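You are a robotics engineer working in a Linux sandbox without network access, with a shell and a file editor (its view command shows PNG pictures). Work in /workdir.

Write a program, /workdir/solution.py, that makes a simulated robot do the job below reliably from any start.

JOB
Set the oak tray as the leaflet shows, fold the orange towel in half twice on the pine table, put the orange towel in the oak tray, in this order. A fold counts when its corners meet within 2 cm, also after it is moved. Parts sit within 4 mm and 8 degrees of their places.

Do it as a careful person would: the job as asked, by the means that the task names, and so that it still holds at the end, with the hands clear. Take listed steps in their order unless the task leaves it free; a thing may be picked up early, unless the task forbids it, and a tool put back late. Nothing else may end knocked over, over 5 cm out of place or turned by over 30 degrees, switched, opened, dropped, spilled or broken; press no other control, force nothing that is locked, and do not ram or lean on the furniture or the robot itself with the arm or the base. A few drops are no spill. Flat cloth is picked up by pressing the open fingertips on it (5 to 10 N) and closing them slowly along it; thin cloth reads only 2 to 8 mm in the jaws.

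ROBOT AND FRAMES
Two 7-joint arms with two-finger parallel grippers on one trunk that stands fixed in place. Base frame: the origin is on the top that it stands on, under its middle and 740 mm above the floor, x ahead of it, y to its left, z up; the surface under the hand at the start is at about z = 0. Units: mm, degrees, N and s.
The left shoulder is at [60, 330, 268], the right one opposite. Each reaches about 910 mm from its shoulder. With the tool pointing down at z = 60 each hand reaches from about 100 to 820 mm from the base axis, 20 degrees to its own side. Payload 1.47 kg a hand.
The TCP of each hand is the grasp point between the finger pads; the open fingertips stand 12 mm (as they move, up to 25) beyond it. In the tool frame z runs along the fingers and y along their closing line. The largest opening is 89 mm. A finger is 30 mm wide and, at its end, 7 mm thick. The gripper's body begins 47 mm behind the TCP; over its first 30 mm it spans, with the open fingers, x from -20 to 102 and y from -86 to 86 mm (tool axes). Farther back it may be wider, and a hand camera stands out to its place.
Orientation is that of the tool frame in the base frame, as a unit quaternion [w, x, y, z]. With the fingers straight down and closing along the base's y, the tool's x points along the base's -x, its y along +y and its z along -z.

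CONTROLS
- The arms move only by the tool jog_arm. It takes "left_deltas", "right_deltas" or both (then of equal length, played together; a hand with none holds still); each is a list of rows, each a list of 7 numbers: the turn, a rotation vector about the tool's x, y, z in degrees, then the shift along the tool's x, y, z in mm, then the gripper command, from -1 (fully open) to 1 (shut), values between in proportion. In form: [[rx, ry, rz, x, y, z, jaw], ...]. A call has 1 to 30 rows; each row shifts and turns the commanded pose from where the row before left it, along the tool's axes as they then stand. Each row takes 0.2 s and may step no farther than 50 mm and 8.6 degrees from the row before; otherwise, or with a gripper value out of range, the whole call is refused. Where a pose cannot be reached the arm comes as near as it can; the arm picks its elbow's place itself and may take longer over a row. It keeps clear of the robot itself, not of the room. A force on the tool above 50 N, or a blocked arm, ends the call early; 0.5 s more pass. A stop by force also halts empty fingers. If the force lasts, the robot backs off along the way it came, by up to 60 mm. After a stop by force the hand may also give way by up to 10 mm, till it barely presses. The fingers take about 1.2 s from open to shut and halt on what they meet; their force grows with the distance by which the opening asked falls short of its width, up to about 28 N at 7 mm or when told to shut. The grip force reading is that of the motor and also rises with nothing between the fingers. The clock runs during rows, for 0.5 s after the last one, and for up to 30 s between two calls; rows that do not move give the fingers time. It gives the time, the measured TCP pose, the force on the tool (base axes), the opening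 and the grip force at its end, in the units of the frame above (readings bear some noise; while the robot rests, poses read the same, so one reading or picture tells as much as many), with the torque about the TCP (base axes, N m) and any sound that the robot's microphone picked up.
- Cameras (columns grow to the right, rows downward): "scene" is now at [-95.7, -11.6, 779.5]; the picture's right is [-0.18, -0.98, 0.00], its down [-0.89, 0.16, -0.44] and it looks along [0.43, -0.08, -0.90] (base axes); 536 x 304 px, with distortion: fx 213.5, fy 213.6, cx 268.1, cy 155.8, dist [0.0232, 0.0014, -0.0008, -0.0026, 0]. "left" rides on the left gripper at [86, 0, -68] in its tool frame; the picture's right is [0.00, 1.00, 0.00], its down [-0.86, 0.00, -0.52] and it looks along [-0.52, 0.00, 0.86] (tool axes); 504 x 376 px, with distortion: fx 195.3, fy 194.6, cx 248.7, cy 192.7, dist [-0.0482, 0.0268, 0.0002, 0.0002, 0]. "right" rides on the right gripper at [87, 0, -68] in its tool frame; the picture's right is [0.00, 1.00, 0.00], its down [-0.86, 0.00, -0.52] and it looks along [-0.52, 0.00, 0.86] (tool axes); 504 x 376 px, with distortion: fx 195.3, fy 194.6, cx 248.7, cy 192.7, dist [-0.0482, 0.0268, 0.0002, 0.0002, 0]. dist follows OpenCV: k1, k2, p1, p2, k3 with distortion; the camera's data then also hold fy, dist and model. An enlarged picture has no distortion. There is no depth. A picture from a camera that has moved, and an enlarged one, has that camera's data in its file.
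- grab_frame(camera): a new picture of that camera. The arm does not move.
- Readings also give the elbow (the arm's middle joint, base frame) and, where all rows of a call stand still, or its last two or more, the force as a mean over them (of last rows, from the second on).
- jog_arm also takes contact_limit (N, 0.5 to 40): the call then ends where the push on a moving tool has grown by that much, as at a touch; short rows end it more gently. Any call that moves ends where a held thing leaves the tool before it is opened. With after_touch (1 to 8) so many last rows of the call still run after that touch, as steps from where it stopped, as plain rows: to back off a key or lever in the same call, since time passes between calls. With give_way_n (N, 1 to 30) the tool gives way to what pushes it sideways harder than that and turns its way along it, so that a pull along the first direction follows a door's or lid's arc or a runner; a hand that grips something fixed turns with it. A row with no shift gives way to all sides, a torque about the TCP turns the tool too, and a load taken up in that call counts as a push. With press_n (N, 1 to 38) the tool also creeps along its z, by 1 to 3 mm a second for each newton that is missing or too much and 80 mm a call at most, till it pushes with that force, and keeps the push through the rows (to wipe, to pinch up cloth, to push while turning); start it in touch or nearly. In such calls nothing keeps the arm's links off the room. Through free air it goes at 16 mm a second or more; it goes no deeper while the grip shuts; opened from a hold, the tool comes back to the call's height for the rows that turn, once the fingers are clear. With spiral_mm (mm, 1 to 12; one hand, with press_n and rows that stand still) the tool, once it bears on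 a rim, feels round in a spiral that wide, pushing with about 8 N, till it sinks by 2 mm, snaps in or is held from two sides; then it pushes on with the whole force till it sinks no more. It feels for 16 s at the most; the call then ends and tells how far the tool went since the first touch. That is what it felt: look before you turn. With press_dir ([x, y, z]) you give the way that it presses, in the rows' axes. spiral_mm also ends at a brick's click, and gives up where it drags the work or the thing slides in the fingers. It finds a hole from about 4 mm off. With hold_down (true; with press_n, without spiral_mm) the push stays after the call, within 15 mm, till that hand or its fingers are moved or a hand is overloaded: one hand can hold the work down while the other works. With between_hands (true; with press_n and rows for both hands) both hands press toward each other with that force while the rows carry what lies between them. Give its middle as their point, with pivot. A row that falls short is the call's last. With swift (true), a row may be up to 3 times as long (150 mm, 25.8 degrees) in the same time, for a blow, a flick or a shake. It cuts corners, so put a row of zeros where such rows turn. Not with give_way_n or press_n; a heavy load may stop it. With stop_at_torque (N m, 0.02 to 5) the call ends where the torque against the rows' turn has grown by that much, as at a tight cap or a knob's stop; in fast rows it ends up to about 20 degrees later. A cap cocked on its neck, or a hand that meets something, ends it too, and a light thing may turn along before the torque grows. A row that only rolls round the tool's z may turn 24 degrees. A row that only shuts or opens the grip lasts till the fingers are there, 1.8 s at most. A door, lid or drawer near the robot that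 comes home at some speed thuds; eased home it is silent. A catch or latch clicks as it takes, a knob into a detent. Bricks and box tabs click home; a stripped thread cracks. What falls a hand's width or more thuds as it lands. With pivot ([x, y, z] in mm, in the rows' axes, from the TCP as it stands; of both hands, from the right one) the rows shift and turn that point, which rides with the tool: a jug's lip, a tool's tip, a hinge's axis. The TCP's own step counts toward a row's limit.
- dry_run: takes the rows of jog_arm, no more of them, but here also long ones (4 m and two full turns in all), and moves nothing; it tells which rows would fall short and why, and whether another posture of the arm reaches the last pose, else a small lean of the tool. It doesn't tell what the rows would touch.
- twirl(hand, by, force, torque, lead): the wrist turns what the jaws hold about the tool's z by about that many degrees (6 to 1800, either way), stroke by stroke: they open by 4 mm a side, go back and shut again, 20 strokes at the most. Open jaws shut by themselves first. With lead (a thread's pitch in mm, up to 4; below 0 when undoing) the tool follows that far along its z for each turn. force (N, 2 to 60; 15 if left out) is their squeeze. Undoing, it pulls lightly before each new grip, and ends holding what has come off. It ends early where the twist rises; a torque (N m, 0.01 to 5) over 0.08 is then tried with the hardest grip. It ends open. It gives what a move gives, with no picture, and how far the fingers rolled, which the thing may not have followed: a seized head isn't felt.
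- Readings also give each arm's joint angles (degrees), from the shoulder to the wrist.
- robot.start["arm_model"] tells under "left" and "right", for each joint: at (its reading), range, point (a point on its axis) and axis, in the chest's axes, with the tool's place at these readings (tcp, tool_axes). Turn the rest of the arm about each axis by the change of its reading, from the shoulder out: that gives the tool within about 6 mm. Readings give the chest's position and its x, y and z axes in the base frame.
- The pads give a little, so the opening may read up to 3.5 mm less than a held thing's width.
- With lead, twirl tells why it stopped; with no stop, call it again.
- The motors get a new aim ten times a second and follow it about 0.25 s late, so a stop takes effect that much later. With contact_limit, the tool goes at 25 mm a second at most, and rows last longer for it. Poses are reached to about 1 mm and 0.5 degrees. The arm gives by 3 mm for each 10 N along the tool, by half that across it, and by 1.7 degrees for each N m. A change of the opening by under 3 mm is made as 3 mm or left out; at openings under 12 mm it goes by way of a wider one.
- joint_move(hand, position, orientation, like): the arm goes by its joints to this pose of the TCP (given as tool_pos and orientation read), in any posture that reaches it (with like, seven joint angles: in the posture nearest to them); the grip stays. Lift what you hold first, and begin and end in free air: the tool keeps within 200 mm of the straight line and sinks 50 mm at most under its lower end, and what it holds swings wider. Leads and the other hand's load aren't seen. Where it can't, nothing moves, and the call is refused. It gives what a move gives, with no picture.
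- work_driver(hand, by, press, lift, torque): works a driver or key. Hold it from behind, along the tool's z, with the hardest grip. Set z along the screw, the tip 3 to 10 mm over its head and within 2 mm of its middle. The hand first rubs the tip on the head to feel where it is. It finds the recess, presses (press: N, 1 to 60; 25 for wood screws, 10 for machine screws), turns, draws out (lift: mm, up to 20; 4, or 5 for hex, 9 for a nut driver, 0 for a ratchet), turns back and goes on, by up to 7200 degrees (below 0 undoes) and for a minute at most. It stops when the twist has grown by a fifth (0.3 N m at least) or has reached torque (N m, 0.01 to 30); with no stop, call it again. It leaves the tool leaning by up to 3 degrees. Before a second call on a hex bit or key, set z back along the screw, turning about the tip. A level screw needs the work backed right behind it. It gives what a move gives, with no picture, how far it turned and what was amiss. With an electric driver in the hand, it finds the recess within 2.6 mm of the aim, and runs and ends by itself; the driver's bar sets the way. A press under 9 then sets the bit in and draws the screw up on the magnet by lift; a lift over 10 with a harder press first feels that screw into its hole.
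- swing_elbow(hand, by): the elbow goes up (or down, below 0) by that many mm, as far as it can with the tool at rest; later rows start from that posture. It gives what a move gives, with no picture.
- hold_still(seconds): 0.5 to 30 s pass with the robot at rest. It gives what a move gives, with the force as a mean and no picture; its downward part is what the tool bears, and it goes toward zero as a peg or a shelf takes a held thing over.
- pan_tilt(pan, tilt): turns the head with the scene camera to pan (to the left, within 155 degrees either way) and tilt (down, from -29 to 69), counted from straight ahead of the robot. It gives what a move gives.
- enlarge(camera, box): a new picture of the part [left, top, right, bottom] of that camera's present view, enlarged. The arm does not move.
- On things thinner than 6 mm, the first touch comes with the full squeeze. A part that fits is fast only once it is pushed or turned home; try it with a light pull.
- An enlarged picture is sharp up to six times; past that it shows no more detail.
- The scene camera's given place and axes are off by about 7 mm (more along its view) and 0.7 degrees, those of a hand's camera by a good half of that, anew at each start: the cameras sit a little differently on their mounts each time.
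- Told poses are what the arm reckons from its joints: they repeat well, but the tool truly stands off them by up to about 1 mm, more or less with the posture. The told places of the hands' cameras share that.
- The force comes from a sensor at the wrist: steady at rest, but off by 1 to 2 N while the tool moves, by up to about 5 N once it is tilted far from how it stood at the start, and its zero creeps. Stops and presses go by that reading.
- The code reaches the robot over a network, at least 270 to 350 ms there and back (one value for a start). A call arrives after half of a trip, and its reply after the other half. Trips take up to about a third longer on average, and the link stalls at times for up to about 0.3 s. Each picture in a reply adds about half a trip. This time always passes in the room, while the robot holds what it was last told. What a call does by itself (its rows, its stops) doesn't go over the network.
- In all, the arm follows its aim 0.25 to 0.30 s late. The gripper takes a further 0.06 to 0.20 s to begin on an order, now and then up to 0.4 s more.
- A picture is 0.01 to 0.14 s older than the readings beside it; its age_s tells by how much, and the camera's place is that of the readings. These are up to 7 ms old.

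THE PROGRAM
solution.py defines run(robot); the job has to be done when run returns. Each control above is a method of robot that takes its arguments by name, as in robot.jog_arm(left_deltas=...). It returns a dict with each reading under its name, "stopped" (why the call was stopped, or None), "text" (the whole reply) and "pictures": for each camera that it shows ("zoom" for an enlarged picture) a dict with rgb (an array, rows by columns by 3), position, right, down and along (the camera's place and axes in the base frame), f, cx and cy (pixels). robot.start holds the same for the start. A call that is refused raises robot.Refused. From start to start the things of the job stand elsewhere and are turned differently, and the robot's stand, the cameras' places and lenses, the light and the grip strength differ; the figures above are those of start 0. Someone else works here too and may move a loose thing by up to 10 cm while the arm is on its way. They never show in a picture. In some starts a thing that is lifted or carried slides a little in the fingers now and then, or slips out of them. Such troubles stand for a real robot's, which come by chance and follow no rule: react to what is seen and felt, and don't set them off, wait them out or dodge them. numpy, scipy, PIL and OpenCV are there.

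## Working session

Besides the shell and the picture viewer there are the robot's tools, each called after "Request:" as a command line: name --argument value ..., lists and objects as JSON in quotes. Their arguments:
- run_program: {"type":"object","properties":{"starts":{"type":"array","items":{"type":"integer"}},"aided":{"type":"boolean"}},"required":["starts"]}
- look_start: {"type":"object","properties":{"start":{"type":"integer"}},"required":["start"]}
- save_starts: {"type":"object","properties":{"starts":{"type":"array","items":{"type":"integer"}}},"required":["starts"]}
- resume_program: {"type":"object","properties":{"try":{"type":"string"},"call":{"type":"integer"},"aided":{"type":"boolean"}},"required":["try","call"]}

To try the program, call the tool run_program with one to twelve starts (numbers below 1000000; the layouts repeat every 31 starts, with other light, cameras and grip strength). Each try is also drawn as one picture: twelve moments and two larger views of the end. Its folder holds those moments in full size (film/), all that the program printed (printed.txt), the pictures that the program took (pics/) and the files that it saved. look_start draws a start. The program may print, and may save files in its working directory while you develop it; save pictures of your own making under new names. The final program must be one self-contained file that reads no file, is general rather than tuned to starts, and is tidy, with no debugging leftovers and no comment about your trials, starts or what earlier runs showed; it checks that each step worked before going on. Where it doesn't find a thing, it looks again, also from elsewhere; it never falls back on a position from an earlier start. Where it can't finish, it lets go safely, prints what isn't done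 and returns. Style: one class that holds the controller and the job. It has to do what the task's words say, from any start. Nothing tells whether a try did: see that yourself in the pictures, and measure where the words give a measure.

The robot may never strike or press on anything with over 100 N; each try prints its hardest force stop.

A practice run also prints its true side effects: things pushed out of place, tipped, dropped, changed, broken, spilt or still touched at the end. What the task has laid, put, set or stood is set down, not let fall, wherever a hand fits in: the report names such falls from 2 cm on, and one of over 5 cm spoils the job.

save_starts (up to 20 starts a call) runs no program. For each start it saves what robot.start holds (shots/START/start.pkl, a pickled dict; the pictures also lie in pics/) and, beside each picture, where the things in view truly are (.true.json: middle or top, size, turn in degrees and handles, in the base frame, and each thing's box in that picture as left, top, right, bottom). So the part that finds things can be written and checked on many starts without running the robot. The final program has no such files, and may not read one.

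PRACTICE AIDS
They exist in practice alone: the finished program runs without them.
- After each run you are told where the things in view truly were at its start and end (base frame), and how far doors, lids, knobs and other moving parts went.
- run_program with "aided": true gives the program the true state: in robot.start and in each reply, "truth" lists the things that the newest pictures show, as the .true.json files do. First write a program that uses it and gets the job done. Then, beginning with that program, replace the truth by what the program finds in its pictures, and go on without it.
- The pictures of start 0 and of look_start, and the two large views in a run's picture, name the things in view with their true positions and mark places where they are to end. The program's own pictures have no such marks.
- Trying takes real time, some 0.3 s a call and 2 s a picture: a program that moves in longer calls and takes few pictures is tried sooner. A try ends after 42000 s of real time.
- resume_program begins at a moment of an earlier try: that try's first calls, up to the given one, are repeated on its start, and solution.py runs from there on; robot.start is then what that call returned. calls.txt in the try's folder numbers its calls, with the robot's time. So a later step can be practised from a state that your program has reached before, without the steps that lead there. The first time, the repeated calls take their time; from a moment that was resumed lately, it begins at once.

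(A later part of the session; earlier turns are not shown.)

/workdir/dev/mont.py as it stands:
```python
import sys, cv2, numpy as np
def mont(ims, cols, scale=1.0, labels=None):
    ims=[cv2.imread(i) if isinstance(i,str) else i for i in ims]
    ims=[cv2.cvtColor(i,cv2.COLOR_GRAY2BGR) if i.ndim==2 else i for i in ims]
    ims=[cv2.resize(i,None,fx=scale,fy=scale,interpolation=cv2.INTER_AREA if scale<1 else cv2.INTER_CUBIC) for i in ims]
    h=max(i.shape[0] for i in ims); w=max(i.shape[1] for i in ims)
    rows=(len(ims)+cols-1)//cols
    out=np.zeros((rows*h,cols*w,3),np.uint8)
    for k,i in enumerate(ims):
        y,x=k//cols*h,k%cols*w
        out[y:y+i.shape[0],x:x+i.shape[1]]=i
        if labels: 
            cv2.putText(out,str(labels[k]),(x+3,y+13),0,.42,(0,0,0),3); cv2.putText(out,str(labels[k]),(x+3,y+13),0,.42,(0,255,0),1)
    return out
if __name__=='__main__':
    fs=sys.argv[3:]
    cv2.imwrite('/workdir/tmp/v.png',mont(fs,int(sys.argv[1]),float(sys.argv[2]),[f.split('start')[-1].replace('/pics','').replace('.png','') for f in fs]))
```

```bash
cd /workdir; cat src/5_tray.py
```

```text
    # ------------------------------------------------------------ setting the tray

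    def seat(self, name):
        """The pose in which a part is to end."""
        if name in self.HOLDER:
            holder = self.where[self.HOLDER[name]]
            return holder[0] + self.SEAT_HEIGHT[name] * UP, rot(UP * bearing(holder[1][:, 0]))
        height = TRAY_FLOOR + SHAPES[name].rest_height(np.eye(3))
        return compose(self.where["tray"], (at(WELLS[name], height), np.eye(3)))

    def seated(self, name):
        off, turn = compose(inverse(self.seat(name)), self.where[name])
        aligned = SHAPES[name].round or abs(wrap(bearing(turn[:, 0]), 180)) < 6
        centred = norm(off[:2]) < (3 if name == "soap" else 5)
        down = abs(off[2]) < (4 if name in ("crock", "cork", "dish") else 10)
        return centred and aligned and down and angle_between(turn[:, 2], UP) < 7

    def holds(self, name, pitches):
        """Ways to take a part: the tool's pose in the part's frame, and the part's width between the fingers."""
        shape, axes = SHAPES[name], self.where[name][1]
        level = bearing(axes[2]) if shape.round else 0
        for yaw, pitch in itertools.product(range(0, 360, 15 if shape.round else 90), pitches):
            tool = attitude(level + yaw) @ rot(LEFT * pitch)
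            width = np.ptp(shape.points @ tool[:, 1])
            if width < 65 and abs(axes[2] @ tool[:, 1]) < (0.45 if axes[2, 2] > 0.7 else 0.2):
                yield (self.GRIP_HEIGHT[name] * UP - (tip_length(width) - 6) * tool[:, 2], tool), width

    def route(self, grasp, target):
        """Over a part, down to it, up over everything, across and down."""
        return [(at(grasp[0] - 50 * grasp[1][:, 2], 160), grasp[1]), (grasp[0] - 50 * grasp[1][:, 2], grasp[1]), grasp,
                (at(grasp[0], 150), grasp[1]), (at(target[0], 150), target[1]), target]

    def choose(self, name, hands, pitches, goals):
        """The hand, hold, width and goal with the most room for the fingers and the arm; None if there is no room."""
        options = []
        for hold, width in self.holds(name, pitches):
            grasp = compose(self.where[name], hold)
            gap = min(self.clearance(placed(grasp, hand_cloud(w)), [name]) for w in (width, width + 16))
            options.append((min(gap, 10) - abs(wrap(split(grasp[1])[0] - 20)) / 90, gap, hold, width, grasp))
        trials = []
        for merit, gap, hold, width, grasp in sorted(options, key=lambda option: -option[0])[:8]:
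            ranked, cloud = [], hand_cloud(width + 12)
            for goal in goals:
                target = compose(goal, hold)
                end_gap = self.clearance(placed(target, cloud), [name, self.HOLDER.get(name)])
                turn = norm(rotvec(target[1] @ grasp[1].T))
                ranked.append((merit + min(end_gap, 10) - turn / 120, min(gap, end_gap), hold, width, grasp, goal))
            trials += sorted(ranked, key=lambda trial: -trial[0])[:8]
        best = None
        for _, gap, hold, width, grasp, goal in sorted(trials, key=lambda trial: -trial[0]):
            for hand in hands:
                if best is None or min(3 * gap, 8) > best[0]:
                    room = min(self.plan(hand, self.route(grasp, compose(goal, hold)))[0], 3 * gap, 8)
                    if best is None or room > best[0]:
                        best = room, hand, hold, width, goal
        return best[1:] if best and best[0] >= -6 else None

    def fetch(self, name, hand, hold, width, goal):
        """Takes a part and brings it over its goal, no higher than the things in its way call for."""
        route = self.route(compose(self.where[name], hold), compose(goal, hold))
        self.park(other(hand))
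        self.opening[hand] = width + 16
        self.ready(hand, route)
        for stage, care in zip(route[1:3], ({}, {"contact_limit": 5})):
            if not self.still_there(hand, name):
                raise Setback(f"the {name} has moved")
            if self.move(hand, stage, **care):
                raise Setback(f"the fingers met something on the way to the {name}")
        self.grip([hand], 0)
        if abs(self.width(hand) + 0.5 - width) > 5:
            raise Setback(f"the jaws did not get the {name}")
        self.held = name, hand, hold
        cloud = np.r_[hand_cloud(width), within(hold, SHAPES[name].points)]
        for height in range(int(max(route[2][0][2], route[5][0][2])) + 30, 200, 10):
            way = [(at(position, height), axes) for position, axes in route[3:5]]
            poses = tracks({hand: coordinates(hand, way[0])}, {hand: way[1:]}, 15, 8)[hand]
            if self.clearance(np.concatenate([placed(pose, cloud) for pose in poses]), [name]) > 30:
                break
        self.move(hand, *way, step=30)

    def let_go(self, hand, extra=12):
        self.held = None
        self.grip([hand], self.width(hand) + extra)
        self.rise(hand, 160)
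        self.opening[hand] = FULL_OPEN

    def free_spots(self, name):
        """Spots on the table that the right hand can reach, the clearest first."""
        spots = [p for p in box(range(420, 640, 20), range(-200, 240, 20), [5])
                 if norm((p - SHOULDER["right"])[:2]) < self.EASY_REACH - 10]
        spots.sort(key=lambda p: norm(p - [440, np.clip(self.where[name][0][1], 0, 160), 0]))
        return sorted(spots, key=lambda p: -min(self.clearance(p + ring(0, 25), [name], table=False), 20))

    def set_down(self, spot):
        """Lowers the held part onto the table, turned as it is."""
        name, hand, hold = self.held
        axes = self.where[name][1]
        target = compose((at(spot, SHAPES[name].rest_height(axes)), axes), hold)
        if norm((self.pose(hand)[0] - target[0])[:2]) > 20:
            self.rise(hand, 150)
            self.ready(hand, [(at(target[0], 150), target[1]), target])
        self.move(hand, raised(target, 25), step=30)
        self.move(hand, raised(target, -6), contact_limit=3, step=3)
        self.let_go(hand, 20)

    def stand_up(self, name):
        """Stands a part upright on a free spot of the table, where the right hand can take it."""
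        height = SHAPES[name].rest_height(np.eye(3))
        goals = [(at(spot, height), axes) for spot in self.free_spots(name)[:12:2] for axes in turned(45)]
        upright = self.where[name][1][2, 2] > 0.7
        for pitches in ([0], [-18, 18], [-35, 35]) if upright else ([-65, -45, -35, 35, 45, 65],):
            if choice := self.choose(name, ("right", "left"), pitches, goals):
                self.fetch(name, *choice)
                return self.set_down(choice[-1][0])
        raise Setback(f"there is no room to take the {name}")

    def insert(self, name):
        """Takes an upright part and lowers it into its place, trying spots round about while it lands on a rim."""
        goals = [compose(self.seat(name), (np.zeros(3), axes)) for axes in turned(30 if SHAPES[name].round else 180)]
        choice = self.choose(name, ["right"], [0], goals)
        if not choice:
            return self.stand_up(name)
        hand, hold, width, goal = choice
        over_seat = compose(inverse(self.seat(name)), compose(goal, hold))
        self.fetch(name, hand, hold, width, goal)
        if not self.still_there(hand, self.HOLDER.get(name, "tray")):
            self.inspect_tray()
        target = compose(self.seat(name), over_seat)
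        self.move(hand, (at(target[0], self.pose(hand)[0][2]), target[1]), raised(target, 32), step=25)
        for radius, angle in [(0, 0), *itertools.product((3, 6), range(0, 360, 60))]:
            aim = target[0] + radius * toward(angle + 10 * radius), target[1]
            if radius:
                lifted = raised(self.pose(hand), 15)
                self.move(hand, lifted, (at(aim[0], lifted[0][2]), aim[1]), step=8)
            self.move(hand, raised(aim, -3), contact_limit=3, step=2.5)
            if self.pose(hand)[0][2] - target[0][2] > 4:
                self.press(hand, 8)
            if name in self.HOLDER or self.pose(hand)[0][2] - target[0][2] < 9.5:
                self.let_go(hand)
                self.where[name] = compose(aim, inverse(hold))
                return
        raise Setback(f"the {name} does not go in")

    def press_cork(self, hand):
        """Pushes the cork home with the shut fingertips, no harder than it takes."""
        position = self.where["cork"][0]
        home = spot(position, attitude(20), self.seat("crock")[0][2] + self.SEAT_HEIGHT["cork"] + 10.5)
        self.opening[hand] = 8
        self.ready(hand, [raised(home, 70), home])
        self.move(hand, raised(home, 16), step=25)
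        self.move(hand, raised(home, -3), contact_limit=3, step=2.5)
        for force in (12, 24, 36):
            self.press(hand, force)
            if self.pose(hand)[0][2] < home[0][2] + 1:
                break
        self.rise(hand, 150)
        self.opening[hand] = FULL_OPEN

    def level_camera(self):
        """The tray lies on the table, so the height at which it is seen is an error of the right camera's mount."""
        views = self.inspect("tray")
        seen = np.array([placed(fit_wells(view, self.where["tray"], WELLS.values(), True), at(WELLS["teal"], 0))
                         for view in views])
        errors = seen - at(seen.mean(0), 0)
        self.mount["right"][:3] -= np.mean([error @ view.told[1] for error, view in zip(errors, views)], 0)

    def inspect_tray(self):
        """Measures the tray, finely by its empty wells. The parts set in it go along if it has been moved."""
        before = self.where["tray"]
        views = self.inspect("tray")
        level = at(self.where["tray"][0], 0), self.where["tray"][1]
        wells = [well for name, well in WELLS.items() if name not in self.set]
        first, second = (fit_wells(view, level, wells, False) if wells else level for view in views)
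        self.where["tray"] = (first[0] + second[0]) / 2, rot(rotvec(second[1] @ first[1].T) / 2) @ first[1]
        if norm(self.where["tray"][0] - before[0]) > 8:
            for name in self.set:
                self.where[name] = compose(self.where["tray"], compose(inverse(before), self.where[name]))
        return views

    def check_tray(self):
        """Looks whether all parts show in their places; those that don't are to be set anew."""
        views = self.inspect_tray()
        for view in views:
            view.clear[:] = 1
        for name in set(self.set) - set(self.HOLDER.values()):
            points = placed(self.where[name], 0.9 * SHAPES[name].points)
            if colour_vote(SHAPES[name].colour, views, points[None]).mean() < 0.1:
                self.inspect(name)
                if not self.seated(name):
                    self.set.remove(name)
        if len(self.set) < len(PARTS):
            raise Setback("the parts have not stayed in their places")

    def make_room(self, name):
        """Starts afresh, measures the loose parts near a part anew, and moves one away that is close beside it."""
        for hand in SIDE:
            self.park(hand)
        loose = [near for near in PARTS if near not in (name, *self.set)]
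        gaps = {near: norm(self.where[near][0] - self.where[name][0]) for near in loose}
        for near in sorted(gaps, key=gaps.get)[:3]:
            if gaps[near] < 160:
                self.inspect(near)
            if norm(self.where[near][0] - self.where[name][0]) < 60:
                return self.stand_up(near)

    def set_part(self, name):
        setbacks = pressed = 0
        for attempt in range(14):
            with self.attempt(self.free_hands):
                if setbacks >= 2:
                    setbacks = 0
                    self.make_room(name)
                setbacks += 1
                if name in WELLS and attempt == 0:
                    self.inspect_tray()
                self.inspect(name)
                if name in WELLS and attempt and not self.seated(name):
                    self.inspect_tray()
                off, turn = compose(inverse(self.seat(name)), self.where[name])
                in_mouth = name == "cork" and norm(off[:2]) < 5 and turn[2, 2] > 0.97
                if in_mouth and not (pressed and self.seated(name)):
                    pressed += 1
                    self.press_cork("right")
                elif self.seated(name):
                    return self.set.append(name)
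                elif turn[2, 2] < 0.7 or norm((self.where[name][0] - SHOULDER["right"])[:2]) > self.EASY_REACH:
                    self.stand_up(name)
                else:
                    self.insert(name)
                setbacks -= 1
        raise Setback(f"the {name} is not in its place")

    def free_hands(self):
        for free in self.free_spots(self.held[0])[:40:5] if self.held else ():
            with contextlib.suppress(Setback):
                if self.held:
                    self.set_down(free)
        for hand in SIDE:
            if self.opening[hand] < FULL_OPEN:
                self.let_go(hand, 12 * (self.opening[hand] == 0))

    def set_tray(self):
        for name in PARTS:
            if name not in self.set:
                self.set_part(name)
        self.check_tray()
```

```bash
cd /workdir; cat src/4_control.py; cat src/7_job.py src/9_main.py
```

```text
# ---------------------------------------------------------------- controller and job

class Job:
    """Moves the robot, keeps what it has seen of the things, and does the job step by step."""

    GRIP_HEIGHT = {"yellow": 4, "pink": 4, "teal": 4, "crock": 6, "cork": 6.5, "dish": 9, "soap": 7}
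    EASY_REACH = 615
    HOLDER = {"cork": "crock", "soap": "dish"}
    SEAT_HEIGHT = {"cork": 25.5, "soap": 13}
    SURVEY = {"left": [(450, 300, 300, -135, 0, 0), (540, 320, 240, -90, 30, -20), (470, 260, 250, -45, 0, 0),
                       (480, 200, 210, -10, 28, -90), (500, 330, 230, 10, 22, 150), (480, 420, 280, -60, 20, 30),
                       (450, 500, 300, -90, 0, 0)],
              "right": [(450, -260, 300, 135, 0, 0), (580, -250, 240, 90, 30, 0), (520, -240, 230, 45, 0, 0),
                        (430, -270, 230, 0, 22, 180), (450, -110, 230, 0, 0, 0), (430, 80, 220, -15, 25, 110),
                        (520, -20, 230, -60, 0, 0)]}
    # x from the table's far edge, share of the strip's length and y from its right end, z, and the tool's angles
    PAGE_TURN = [(0, 1, -45, 75, 16, -35, 0), (-45, 1, -110, 101, 16, -15, -30), (-40, 0.5, 0, 101, 21, 5, -10),
                 (-22, 0.25, 20, 95, 23, 10, 10), (-13, 0, 90, 104, 25, 10, 10), (-9, 0, 66, 97, 28, 10, 10),
                 (-7, 0, 51, 69, 30, 10, 10), (-5, 0, 37, 35, 30, 6, 10), (-10, 0, 17, 65, 30, 2, 10),
                 (-41, 0, 35, 120, 30, 0, 10)]

    def __init__(self, robot):
        self.robot, self.last = robot, robot.start
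        self.arms = {hand: Arm(hand, robot.start["arm_model"][hand]) for hand in SIDE}
        self.opening = {hand: FULL_OPEN for hand in SIDE}
        self.mount = {hand: np.zeros(6) for hand in SIDE}
        self.lens = {hand: View(robot.start["pictures"][hand], np.zeros(6)) for hand in SIDE}
        for hand, lens in self.lens.items():
            lens.pose = compose(inverse(self.pose(hand)), lens.told)
        self.where, self.match, self.set, self.held = {}, {}, [], None
        self.cloth, self.laundry, self.edge, self.missed = np.zeros((0, 3)), None, None, []
        self.lifts_left, self.refolds = 40, 0
        self.inside_out = self.in_tray = self.folded = self.stowed = False

    # ------------------------------------------------------------ moving

    def call(self, control, **arguments):
        try:
            reply = getattr(self.robot, control)(**arguments)
        except self.robot.Refused as refusal:
            raise Setback(f"{control} was refused: {refusal}") from refusal
        if "left_tool_pos" in reply:
            self.last = reply
        if self.held:
            name, hand, hold = self.held
            self.where[name] = compose(self.pose(hand), inverse(hold))
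            if "left the tool" in reply["text"] or self.width(hand) < 12:
                self.held = None
        return reply

    def pose(self, hand):
        w, *vector = self.last[hand + "_orientation"]
        return np.array(self.last[hand + "_tool_pos"], float), Rotation.from_quat([*vector, w]).as_matrix()

    def width(self, hand):
        return self.last[hand + "_width"]

    def joints(self, hand):
        return np.array([self.last[hand + "_joint angles"]], float)

    def here(self, hand):
        return coordinates(hand, self.pose(hand), self.joints(hand)[0, 6])

    def jaw(self, hand):
        return float(1 - 2 * min(self.opening[hand] / FULL_OPEN, 1))

    def transit(self, hand, legs, end, sway):
        """The room of the arm and the hand while the joints turn from posture to posture, for many such ways."""
        arm, start = self.arms[hand], self.pose(hand)
        corners = np.r_[np.concatenate(hand_pieces(self.width(hand))), [[102, 0, -47]]]
        floor = min(placed(start, corners)[:, 2].min(), placed(end, corners)[:, 2].min(), 120) - 25
        margins = []
        for i in range(1, 2 * len(legs) - 2):
            between = (legs[i // 2] + legs[(i + 1) // 2]) / 2
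            tcp, tool = arm.forward(between)[:2]
            margins += [arm.room(between) + 4, tcp[:, 2] + (tool[:, 2] @ corners.T).min(1) - floor,
                        sway + 10 - norm(tcp - start[0] - i / (2 * len(legs) - 2) * (end[0] - start[0])),
                        tcp[:, 2] - min(start[0][2], end[0][2]) + 45]
        return np.min(margins, 0)

    def plan(self, hand, path, sway=150):
        """The room that the arm has along a path, and the postures to go through first if the present one won't do.

        The posture may change on the way to the path's start, or beforehand with the tool at rest.
        """
        arm, now, start = self.arms[hand], self.joints(hand), self.pose(hand)
        best = arm.rehearse(now, tracks({hand: self.here(hand)}, {hand: path}, 50, 12)[hand][1:]).min(), []
        for end, *rest in (path, [start, *path]):
            postures = arm.postures(end) if best[0] < 10 else []
            if len(postures):
                legs, change = np.linspace(now, postures, 5), abs(postures - now).max(1)
                if end is start:
                    legs = np.array([arm.reach(leg, start, 6)[0] for leg in legs])
                room = arm.rehearse(postures, tracks({hand: coordinates(hand, end)}, {hand: rest}, 50, 12)[hand]).min(0)
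                room = np.minimum(room, self.transit(hand, legs, end, sway))
                i = np.argmax(np.minimum(room, 16) - change / 40)
                size = change[i] / 40 if end is start else abs(postures[i, 0] - now[0, 0]) / 80
                if room[i] > best[0] + 2:
                    best = room[i], legs[[4] if size < 1 else [2, 4] if size < 2 else [1, 2, 3, 4], i]
        return best

    def ready(self, hand, path, sway=150, least=-6):
        """Goes to the start of a path, in a posture from which the arm can follow all of it."""
        room, legs = self.plan(hand, path, sway)
        if room < least:
            raise Setback(f"the {hand} arm has no room for that")
        with contextlib.suppress(Setback):
            for leg in legs:
                (tcp,), (tool,) = self.arms[hand].forward(leg[None])[:2]
                *vector, w = Rotation.from_matrix(tool).as_quat().tolist()
                self.call("joint_move", hand=hand, position=tcp.tolist(), orientation=[w, *vector], like=leg.tolist())
        self.move(hand, path[0])

    def follow(self, paths, step=45, **options):
        """Moves the hands through their waypoints. With a contact limit, tells whether something was touched."""
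        rows = {}
        for hand, poses in tracks({hand: self.here(hand) for hand in paths}, paths, step, 8).items():
            arm, now = self.arms[hand], self.joints(hand)
            if arm.rehearse(now, poses)[0, 0] < min(-12, arm.room(now)[0] - 5):
                raise Setback(f"the {hand} arm would run out of room")
            steps = [compose(inverse(a), b) for a, b in zip(poses, poses[1:])]
            rows[hand + "_deltas"] = [np.r_[rotvec(turn), shift, self.jaw(hand)].tolist() for shift, turn in steps]
        for first in range(0, len(steps), 30):
            reply = self.call("jog_arm", **{key: value[first:first + 30] for key, value in rows.items()}, **options)
            if reply["stopped"] and "contact_limit" in options and "left the tool" not in reply["stopped"]:
                return True
            if reply["stopped"] or "out of reach" in reply["text"]:
                raise Setback(reply["stopped"] or "a pose is out of reach")
        return False

    def move(self, hand, *path, **options):
        return self.follow({hand: path}, **options)

    def grip(self, hands, width):
        """Opens or shuts the jaws. A grip that stalls before it squeezes is eased and shut again."""
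        self.opening.update({hand: width for hand in hands})
        self.call("jog_arm", **{hand + "_deltas": [[0] * 6 + [self.jaw(hand)]] for hand in hands})
        for hand in list(hands) * 2:
            if width == 0 and self.last[hand + "_gripper_force"] < 13:
                eased = 1 - 2 * min((self.width(hand) + 6) / FULL_OPEN, 1)
                self.call("jog_arm", **{hand + "_deltas": [[0] * 6 + [eased], [0] * 6 + [1]]})

    def grip_on_the_way(self, hand, width, shift):
        """Takes the jaws to an opening while the hand makes a short move."""
        before, self.opening[hand] = self.jaw(hand), width
        step = (np.array(shift) / 5 @ self.pose(hand)[1]).tolist()
        jaws = np.linspace(before, self.jaw(hand), 6)[1:].tolist()
        self.call("jog_arm", **{hand + "_deltas": [[0, 0, 0, *step, jaw] for jaw in jaws]})

    def press(self, hand, force, **options):
        self.call("jog_arm", **{hand + "_deltas": [[0] * 6 + [self.jaw(hand)]] * 7}, press_n=force, **options)

    def rise(self, hand, height):
        position, axes = self.pose(hand)
        if position[2] < height - 5:
            self.move(hand, (at(position, height), axes), step=30)

    def park(self, hand):
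        home = np.array([440.0, -470 * SIDE[hand], 290]), attitude(70 * SIDE[hand])
        if norm(self.pose(hand)[0] - home[0]) > 50:
            self.rise(hand, 170)
            if self.plan(hand, [home])[0] < 4:
                self.rise(hand, 260)
            self.ready(hand, [home], sway=200, least=-12)

    def clearance(self, points, ignore=(), table=True):
        """How near points come to the table, the cloths and the other things."""
        gaps = [points[:, 2].min() + 3] * table
        for name, pose in self.where.items():
            x, y, z = within(pose, points).T
            if name == "leaflet":
                gaps.append(np.maximum(0.877 * (x - 94) + 0.48 * z, abs(y) - 210).min())
            elif name == "tray":
                outside = np.max([abs(x) - 135, abs(y) - 140, z + 3 - np.where(x > 53, WELL_TOP, TRAY_RIM)], 0)
                in_bay = np.min([88 - abs(x - BAY_MIDDLE[0]), 131 - abs(y), z + 3 - TRAY_FLOOR], 0)
                gaps.append(np.maximum(outside, in_bay).min() + 99 * (name in ignore))
            elif name not in ignore:
                gaps.append(SHAPES[name].distance(pose, points).min())
        if len(self.cloth):
            gaps.append(np.maximum(KDTree(self.cloth[:, :2]).query(points[:, :2])[0], points[:, 2] - 80).min() + 2)
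        return min(gaps)

    # ------------------------------------------------------------ looking

    def view_of(self, hand, picture):
        pieces = [placed(self.pose(hand), piece) for piece in hand_pieces(self.width(hand))]
        return View(picture, self.mount[hand], pieces)

    def look(self, hand):
        return self.view_of(hand, self.call("grab_frame", camera=hand)["pictures"][hand])

    def close_up(self, hand, point, radius):
        lens = self.lens[hand]
        corners = within(self.pose(hand), point) + box((-radius, radius), (-radius, radius), [0]) @ lens.pose[1].T
        pixels = np.int32(np.clip(lens.project(corners), 0, np.array(lens.clear.shape[::-1]) - 1))
        if np.ptp(pixels, axis=0).min() < 40:
            return self.look(hand)
        reply = self.call("enlarge", camera=hand, box=np.r_[pixels.min(0), pixels.max(0)].tolist())
        return self.view_of(hand, reply["pictures"]["zoom"])

    def survey_path(self, hand):
        return [(np.array(stop[:3], float), attitude(*stop[3:])) for stop in self.SURVEY[hand]]

    def avoid_leaflet(self, pose):
        sheet = [(94 - z * 145 / 265, y, z) for z, count in ((265, 22), (200, 8), (130, 8), (60, 8))
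                 for y in np.linspace(-210, 210, count)]
        for arm in self.arms.values():
            arm.leaflet = placed(pose, sheet)

    def survey(self):
        """Looks the table over with both hands, calibrates their cameras and finds everything.

        The leaflet stands close to the upper arms, so it is looked for before more than the wrists move.
        """
        views = {hand: [self.look(hand)] for hand in SIDE}
        self.follow({hand: [(self.pose(hand)[0], attitude(-25 * side))] for hand, side in SIDE.items()})
        score, pose = search("leaflet", [self.look(hand) for hand in SIDE], self.open_table("leaflet"))
        if score > 0.2:
            self.avoid_leaflet(pose)
        for hand in SIDE:
            self.ready(hand, self.survey_path(hand), sway=200, least=-30)
        for stops in zip(*map(self.survey_path, SIDE)):
            self.follow({hand: [stop] for hand, stop in zip(SIDE, stops)})
            for hand in SIDE:
                views[hand].append(self.look(hand))
        for hand in SIDE:
            self.mount[hand] = calibrate(views[hand])
            for view in views[hand]:
                view.remount(self.mount[hand])
        near = views["right"][2:] + views["left"][3:5]
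        self.laundry = cv2.dilate(expanse(SHAPES["yellow"].colour, near), None, iterations=3) > 0
        for name in ("leaflet", "tray", "board", *PARTS):
            score, self.where[name] = search(name, near, self.open_table(name))
            if score < 0.22 and name not in PARTS:
                self.find_again(name, [])
        self.avoid_leaflet(self.where["leaflet"])
        self.edge = far_edge(views["left"] + views["right"])
        self.cloth = Outline(views["left"][1:4], 12, self.bare_table()).inside
        self.level_camera()

    def open_table(self, name):
        if name == "leaflet":
            return GRID[..., 0] < 240
        x, y, _ = np.moveaxis(within(self.where["leaflet"], GRID), -1, 0)
        in_reach = np.min([norm(GRID - at(shoulder, 0)) for shoulder in SHOULDER.values()], 0) < 690
        return ((x > 105) | (abs(y) > 220)) & (abs(GRID[..., 0] - 450) < 270) & in_reach & ~self.laundry

    def bare_table(self):
        """The spots of an outline that are on the table, but not on the tray or the board, whose wood is reddish."""
        gaps = [SHAPES[name].distance(self.where[name], Outline.SPOTS + 4 * UP) for name in ("tray", "board")]
        return (np.min(gaps, 0) > 5) & (Outline.SPOTS[..., 0] < self.edge - 1)

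    def find_again(self, name, tried):
        """Looks the whole table over for a thing that is not at the spots tried."""
        self.park("left")
        self.rise("right", 200)
        views = []
        for stop in self.survey_path("right")[1:]:
            self.ready("right", [stop])
            views.append(self.look("right"))
        untried = np.all([norm(GRID - at(point, 0)) > 35 for point in tried], 0)
        self.where[name] = search(name, views, self.open_table(name) & untried)[1]

    def focus(self, name):
        """The point to look at: a part's middle, or the tray's next empty well."""
        if name in PARTS:
            return np.minimum(self.where[name][0], [np.inf, np.inf, 55])
        empty = [(80, 0.8 * well[1], WELL_TOP) for part, well in WELLS.items() if part not in self.set]
        return placed(self.where[name], (empty + [(50, 0, WELL_TOP)])[0])

    def view_on(self, hand, name):
        """A close view of a thing, less what the parts in the hand or in the tray cover."""
        radius = 75 if name in PARTS else 300 if self.held or "dish" in self.set else 150
        view = self.close_up(hand, self.focus(name), radius)
        for part in self.set * (name == "tray") + list(self.held[:1] if self.held else ()):
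            view.hide(placed(self.where[part], SHAPES[part].points))
        return view

    def still_there(self, hand, name):
        view, before = self.view_on(hand, name), self.where[name]
        if name in PARTS:
            score, pose = refine(SHAPES[name], [view], before, [3, 3, 0], [0, 0, 4])
        else:
            score, pose = locate(name, [view], before, self.open_table(name))
        across = np.cross(pose[0] - before[0], unit(before[0] - view.pose[0]))
        return score > 0.45 * self.match[name] and norm(across) < (4 if name in PARTS else 6)

    def keep_track(self, views, but):
        """Follows loose parts that someone has moved, so that the hands keep clear of them."""
        for name in set(BRIGHT_PARTS) - {but, *self.set, self.held and self.held[0]}:
            points = placed(self.where[name], 0.7 * SHAPES[name].points)[None]
            in_sight = [view for view in views if sample(view.clear, view.project(points)).all()]
            if in_sight and colour_vote(SHAPES[name].colour, in_sight, points).mean() < 0.1:
                score, pose = search(name, views, self.open_table(name) & (norm(GRID - at(points[0, 0], 0)) < 125))
                if score > 0.25:
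                    self.where[name] = pose

    def inspect(self, name):
        """Measures a thing from opposite sides, and searches for it if it has gone."""
        tried, height = [], 210 if name == "tray" and "dish" in self.set else 150
        for attempt in range(6):
            middle, paths = self.focus(name), {}
            for hand in ("right", "left")[:1 + (name in PARTS)]:
                out = bearing(middle - SHOULDER[hand]) / 2 + 25 * (attempt % 2)
                headings = sorted((out - 75, out + 75), key=lambda heading: abs(heading - self.here(hand)[3]))
                reach = at(middle - SHOULDER[hand], 0)
                over = at(middle, height) - np.clip(norm(reach) - 640, 0, 35) * unit(reach)
                paths[hand] = [(over + 15 * toward(heading), attitude(heading)) for heading in headings]
            hand = self.held[1] if self.held else max(paths, key=lambda hand: min(self.plan(hand, paths[hand])[0], 4))
            self.park(other(hand))
            self.rise(hand, 150)
            self.ready(hand, paths[hand])
            views, wide = [self.view_on(hand, name)], [self.look(hand)]
            self.move(hand, paths[hand][1])
            views.append(self.view_on(hand, name))
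            self.keep_track(wide + [self.look(hand)], name)
            score, pose = locate(name, views, self.where[name], self.open_table(name))
            if name in PARTS and score < 0.45 and norm(self.seat(name)[0] - middle) < 70:
                score, pose = max((score, pose), settle(name, views, self.seat(name), 4), key=lambda match: match[0])
            if score > 0.32 - 0.01 * attempt:
                self.where[name], self.match[name] = pose, score
                if norm(self.focus(name) - middle) < 30:
                    return views
            elif attempt % 2:
                tried.append(middle)
                self.find_again(name, tried)
        raise Setback(f"the {name} is not to be seen")

    # ------------------------------------------------------------ the whole job

    @contextlib.contextmanager
    def attempt(self, recover):
        """Ends its block at a setback, or at pictures that make no sense, and lets go safely."""
        try:
            yield
        except (Setback, ValueError, IndexError, cv2.error) as setback:
            print(f"Setback: {setback}")
            with contextlib.suppress(Setback):
                recover()

    def persist(self, stage, recover, tries):
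        for _ in range(tries):
            with self.attempt(recover):
                stage()
                return True
        return False

    def work(self):
        """Does the stages in their order, each only if those before it have worked. Gives what is not done."""
        for stage in ((self.survey, self.free_hands, 3), (self.set_tray, self.free_hands, 3),
                      (self.stow_towel, self.put_towel_down, 12), (self.set_tray, self.free_hands, 2)):
            if not self.persist(*stage):
                break
        for hand in SIDE:
            with contextlib.suppress(Setback):
                self.park(hand)
        steps = {**{f"setting the {name}": name in self.set for name in PARTS},
                 "folding the towel": self.folded, "putting the towel in the tray": self.stowed}
        return [step for step, done in steps.items() if not done]


def run(robot):
    undone = Job(robot).work()
    print("Not done: " + ", ".join(undone) if undone else "The job is done.")
```

```bash
cd /workdir; cat runs/103_start4999/printed.txt | head -40; ls runs/103_start4999 runs/103_start4999/film; ls runs/103_start4999/pics | wc -l; echo; cat runs/103_start4992/printed.txt; ls runs/103_start4992/pics | wc -l; wc -l runs/103_start4992/calls.txt
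```

```text
Setback: stopped in row 7 (right hand): the held thing left the tool; the commanded pose is now the measured one
Setback: stopped in row 6 (right hand): the held thing left the tool; the commanded pose is now the measured one
Setback: there is no room to take the soap
Setback: there is no room to take the soap
Setback: there is no room to take the soap
Setback: there is no room to take the soap
Setback: there is no room to take the soap
Setback: there is no room to take the soap
Setback: there is no room to take the soap
Setback: there is no room to take the soap
Setback: there is no room to take the soap
Setback: there is no room to take the soap
Setback: there is no room to take the soap
Setback: there is no room to take the soap
Setback: there is no room to take the soap
Setback: the soap is not in its place
Setback: there is no room to take the soap
Setback: there is no room to take the soap
Setback: there is no room to take the soap
Setback: there is no room to take the soap
Setback: there is no room to take the soap
Setback: there is no room to take the soap
Setback: there is no room to take the soap
Setback: there is no room to take the soap
Setback: there is no room to take the soap
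Setback: there is no room to take the soap
Setback: there is no room to take the soap
Setback: there is no room to take the soap
Setback: there is no room to take the soap
Setback: there is no room to take the soap
Setback: the soap is not in its place
Setback: there is no room to take the soap
Setback: there is no room to take the soap
Setback: there is no room to take the soap
Setback: there is no room to take the soap
Setback: there is no room to take the soap
Setback: there is no room to take the soap
Setback: there is no room to take the soap
Setback: there is no room to take the soap
Setback: there is no room to take the soap
runs/103_start4999:
calls.txt
film
film.png
pics
printed.txt
solution.py

runs/103_start4999/film:
00_0s.png
01_39s.png
02_97s.png
03_147s.png
04_211s.png
05_304s.png
06_377s.png
07_524s.png
08_727s.png
09_945s.png
10_1052s.png
11_1222s.png
646

Setback: the towel's next corner does not lie on top
Setback: the jaws did not get the towel
Setback: stopped in row 3 (left hand): the force on the tool passed its limit at 50 N (the readings are from after the stop); the commanded pose is now the measured one
Setback: stopped in row 2 (right hand): the held thing left the tool; the commanded pose is now the measured one
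Setback: the towel's next corner does not lie on top
Setback: the hands do not hold the ends of a long edge
Setback: the towel's next corner does not lie on top
The job is done.
436
695 runs/103_start4992/calls.txt
```

View /workdir/runs/103_start4999/film.png

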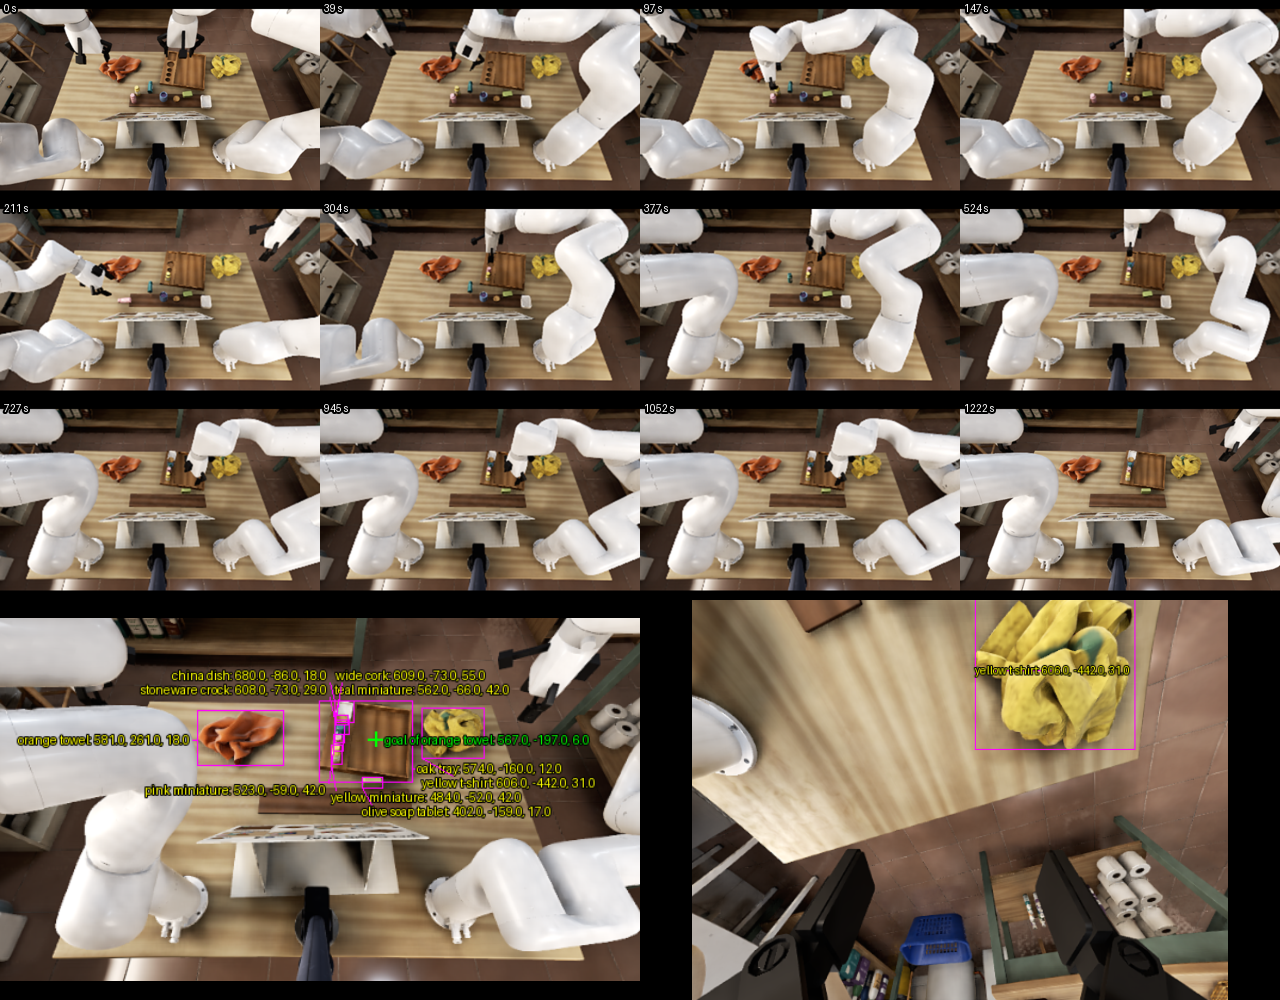

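```bash
cd /workdir; grep -n "left the tool" runs/103_start4999/calls.txt | cut -c1-200; head -5 runs/103_start4999/calls.txt | cut -c1-250; ls runs/103_start4999/pics | grep -v json | sed -n '100,200p' | tr '\n' ' '
```

```text
1 0.2 s grab_frame
2 0.7 s grab_frame
3 6.9 s jog_arm
4 7.2 s grab_frame
5 7.7 s grab_frame
234_zoom.png 241_zoom.png 243_right.png 245_zoom.png 246_right.png 248_zoom.png 249_right.png 251_zoom.png 252_right.png 254_zoom.png 255_right.png 258_zoom.png 259_right.png 263_zoom.png 265_zoom.png 269_zoom.png 276_zoom.png 277_right.png 279_zoom.png 280_right.png 282_zoom.png 283_right.png 285_zoom.png 286_right.png 290_zoom.png 292_zoom.png 296_zoom.png 303_zoom.png 304_right.png 307_zoom.png 308_right.png 316_zoom.png 317_right.png 319_zoom.png 320_right.png 322_zoom.png 323_right.png 326_zoom.png 327_right.png 329_zoom.png 330_right.png 332_zoom.png 333_right.png 336_zoom.png 338_zoom.png 342_zoom.png 351_zoom.png 352_right.png 354_zoom.png 355_right.png 357_zoom.png 358_right.png 360_zoom.png 361_right.png 364_zoom.png 366_zoom.png 373_zoom.png 374_right.png 376_zoom.png 377_right.png 379_zoom.png 380_right.png 382_zoom.png 383_right.png 388_zoom.png 389_right.png 391_zoom.png 392_right.png 394_zoom.png 395_right.png 397_zoom.png 398_right.png 402_zoom.png 403_right.png 406_zoom.png 407_right.png 409_zoom.png 410_right.png 412_zoom.png 413_right.png 417_zoom.png 418_right.png 420_zoom.png 421_right.png 424_zoom.png 425_right.png 427_zoom.png 428_right.png 432_zoom.png 433_right.png 435_zoom.png 436_right.png 438_zoom.png 439_right.png 441_zoom.png 442_right.png 447_zoom.png 448_right.png 450_zoom.png 451_right.png 453_zoom.png 
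```

```bash
cd /workdir; P=runs/103_start4999/pics; sed -n '345,400p' runs/103_start4999/calls.txt | cut -c1-100 | awk '{printf "%s | ", $0}'; python3 dev/mont.py 4 0.7 $P/351_zoom.png $P/357_zoom.png $P/364_zoom.png $P/366_zoom.png $P/373_zoom.png $P/376_zoom.png $P/379_zoom.png $P/382_zoom.png $P/388_zoom.png $P/391_zoom.png $P/389_right.png $P/392_right.png
```

```text
345 658.9 s jog_arm | 346 659.2 s enlarge | 347 659.7 s grab_frame | 348 664.5 s jog_arm | 349 664.8 s enlarge | 350 665.3 s grab_frame | 351 669.9 s jog_arm | 352 670.2 s enlarge | 353 670.7 s grab_frame | 354 675.5 s jog_arm | 355 675.8 s enlarge | 356 676.3 s grab_frame | 357 681.0 s jog_arm | 358 683.6 s jog_arm | 359 686.1 s jog_arm | 360 686.4 s enlarge | 361 686.9 s grab_frame | 362 691.6 s jog_arm | 363 692.0 s enlarge | 364 692.4 s grab_frame | 365 697.9 s jog_arm | 366 698.2 s enlarge | 367 698.6 s grab_frame | 368 703.5 s jog_arm | 369 703.8 s enlarge | 370 704.2 s grab_frame | 371 708.9 s jog_arm | 372 711.5 s jog_arm | 373 714.8 s jog_arm | 374 715.1 s enlarge | 375 715.6 s grab_frame | 376 721.2 s jog_arm | 377 721.5 s enlarge | 378 721.9 s grab_frame | 379 726.6 s jog_arm | 380 726.9 s enlarge | 381 727.4 s grab_frame | 382 732.2 s jog_arm | 383 732.5 s enlarge | 384 733.0 s grab_frame | 385 737.7 s jog_arm | 386 740.2 s jog_arm | 387 743.5 s jog_arm | 388 743.8 s enlarge | 389 744.3 s grab_frame | 390 749.8 s jog_arm | 391 750.1 s enlarge | 392 750.6 s grab_frame | 393 755.2 s jog_arm | 394 755.5 s enlarge | 395 756.0 s grab_frame | 396 760.7 s jog_arm | 397 761.0 s enlarge | 398 761.5 s grab_frame | 399 766.1 s jog_arm | 400 769.3 s jog_arm | 
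```

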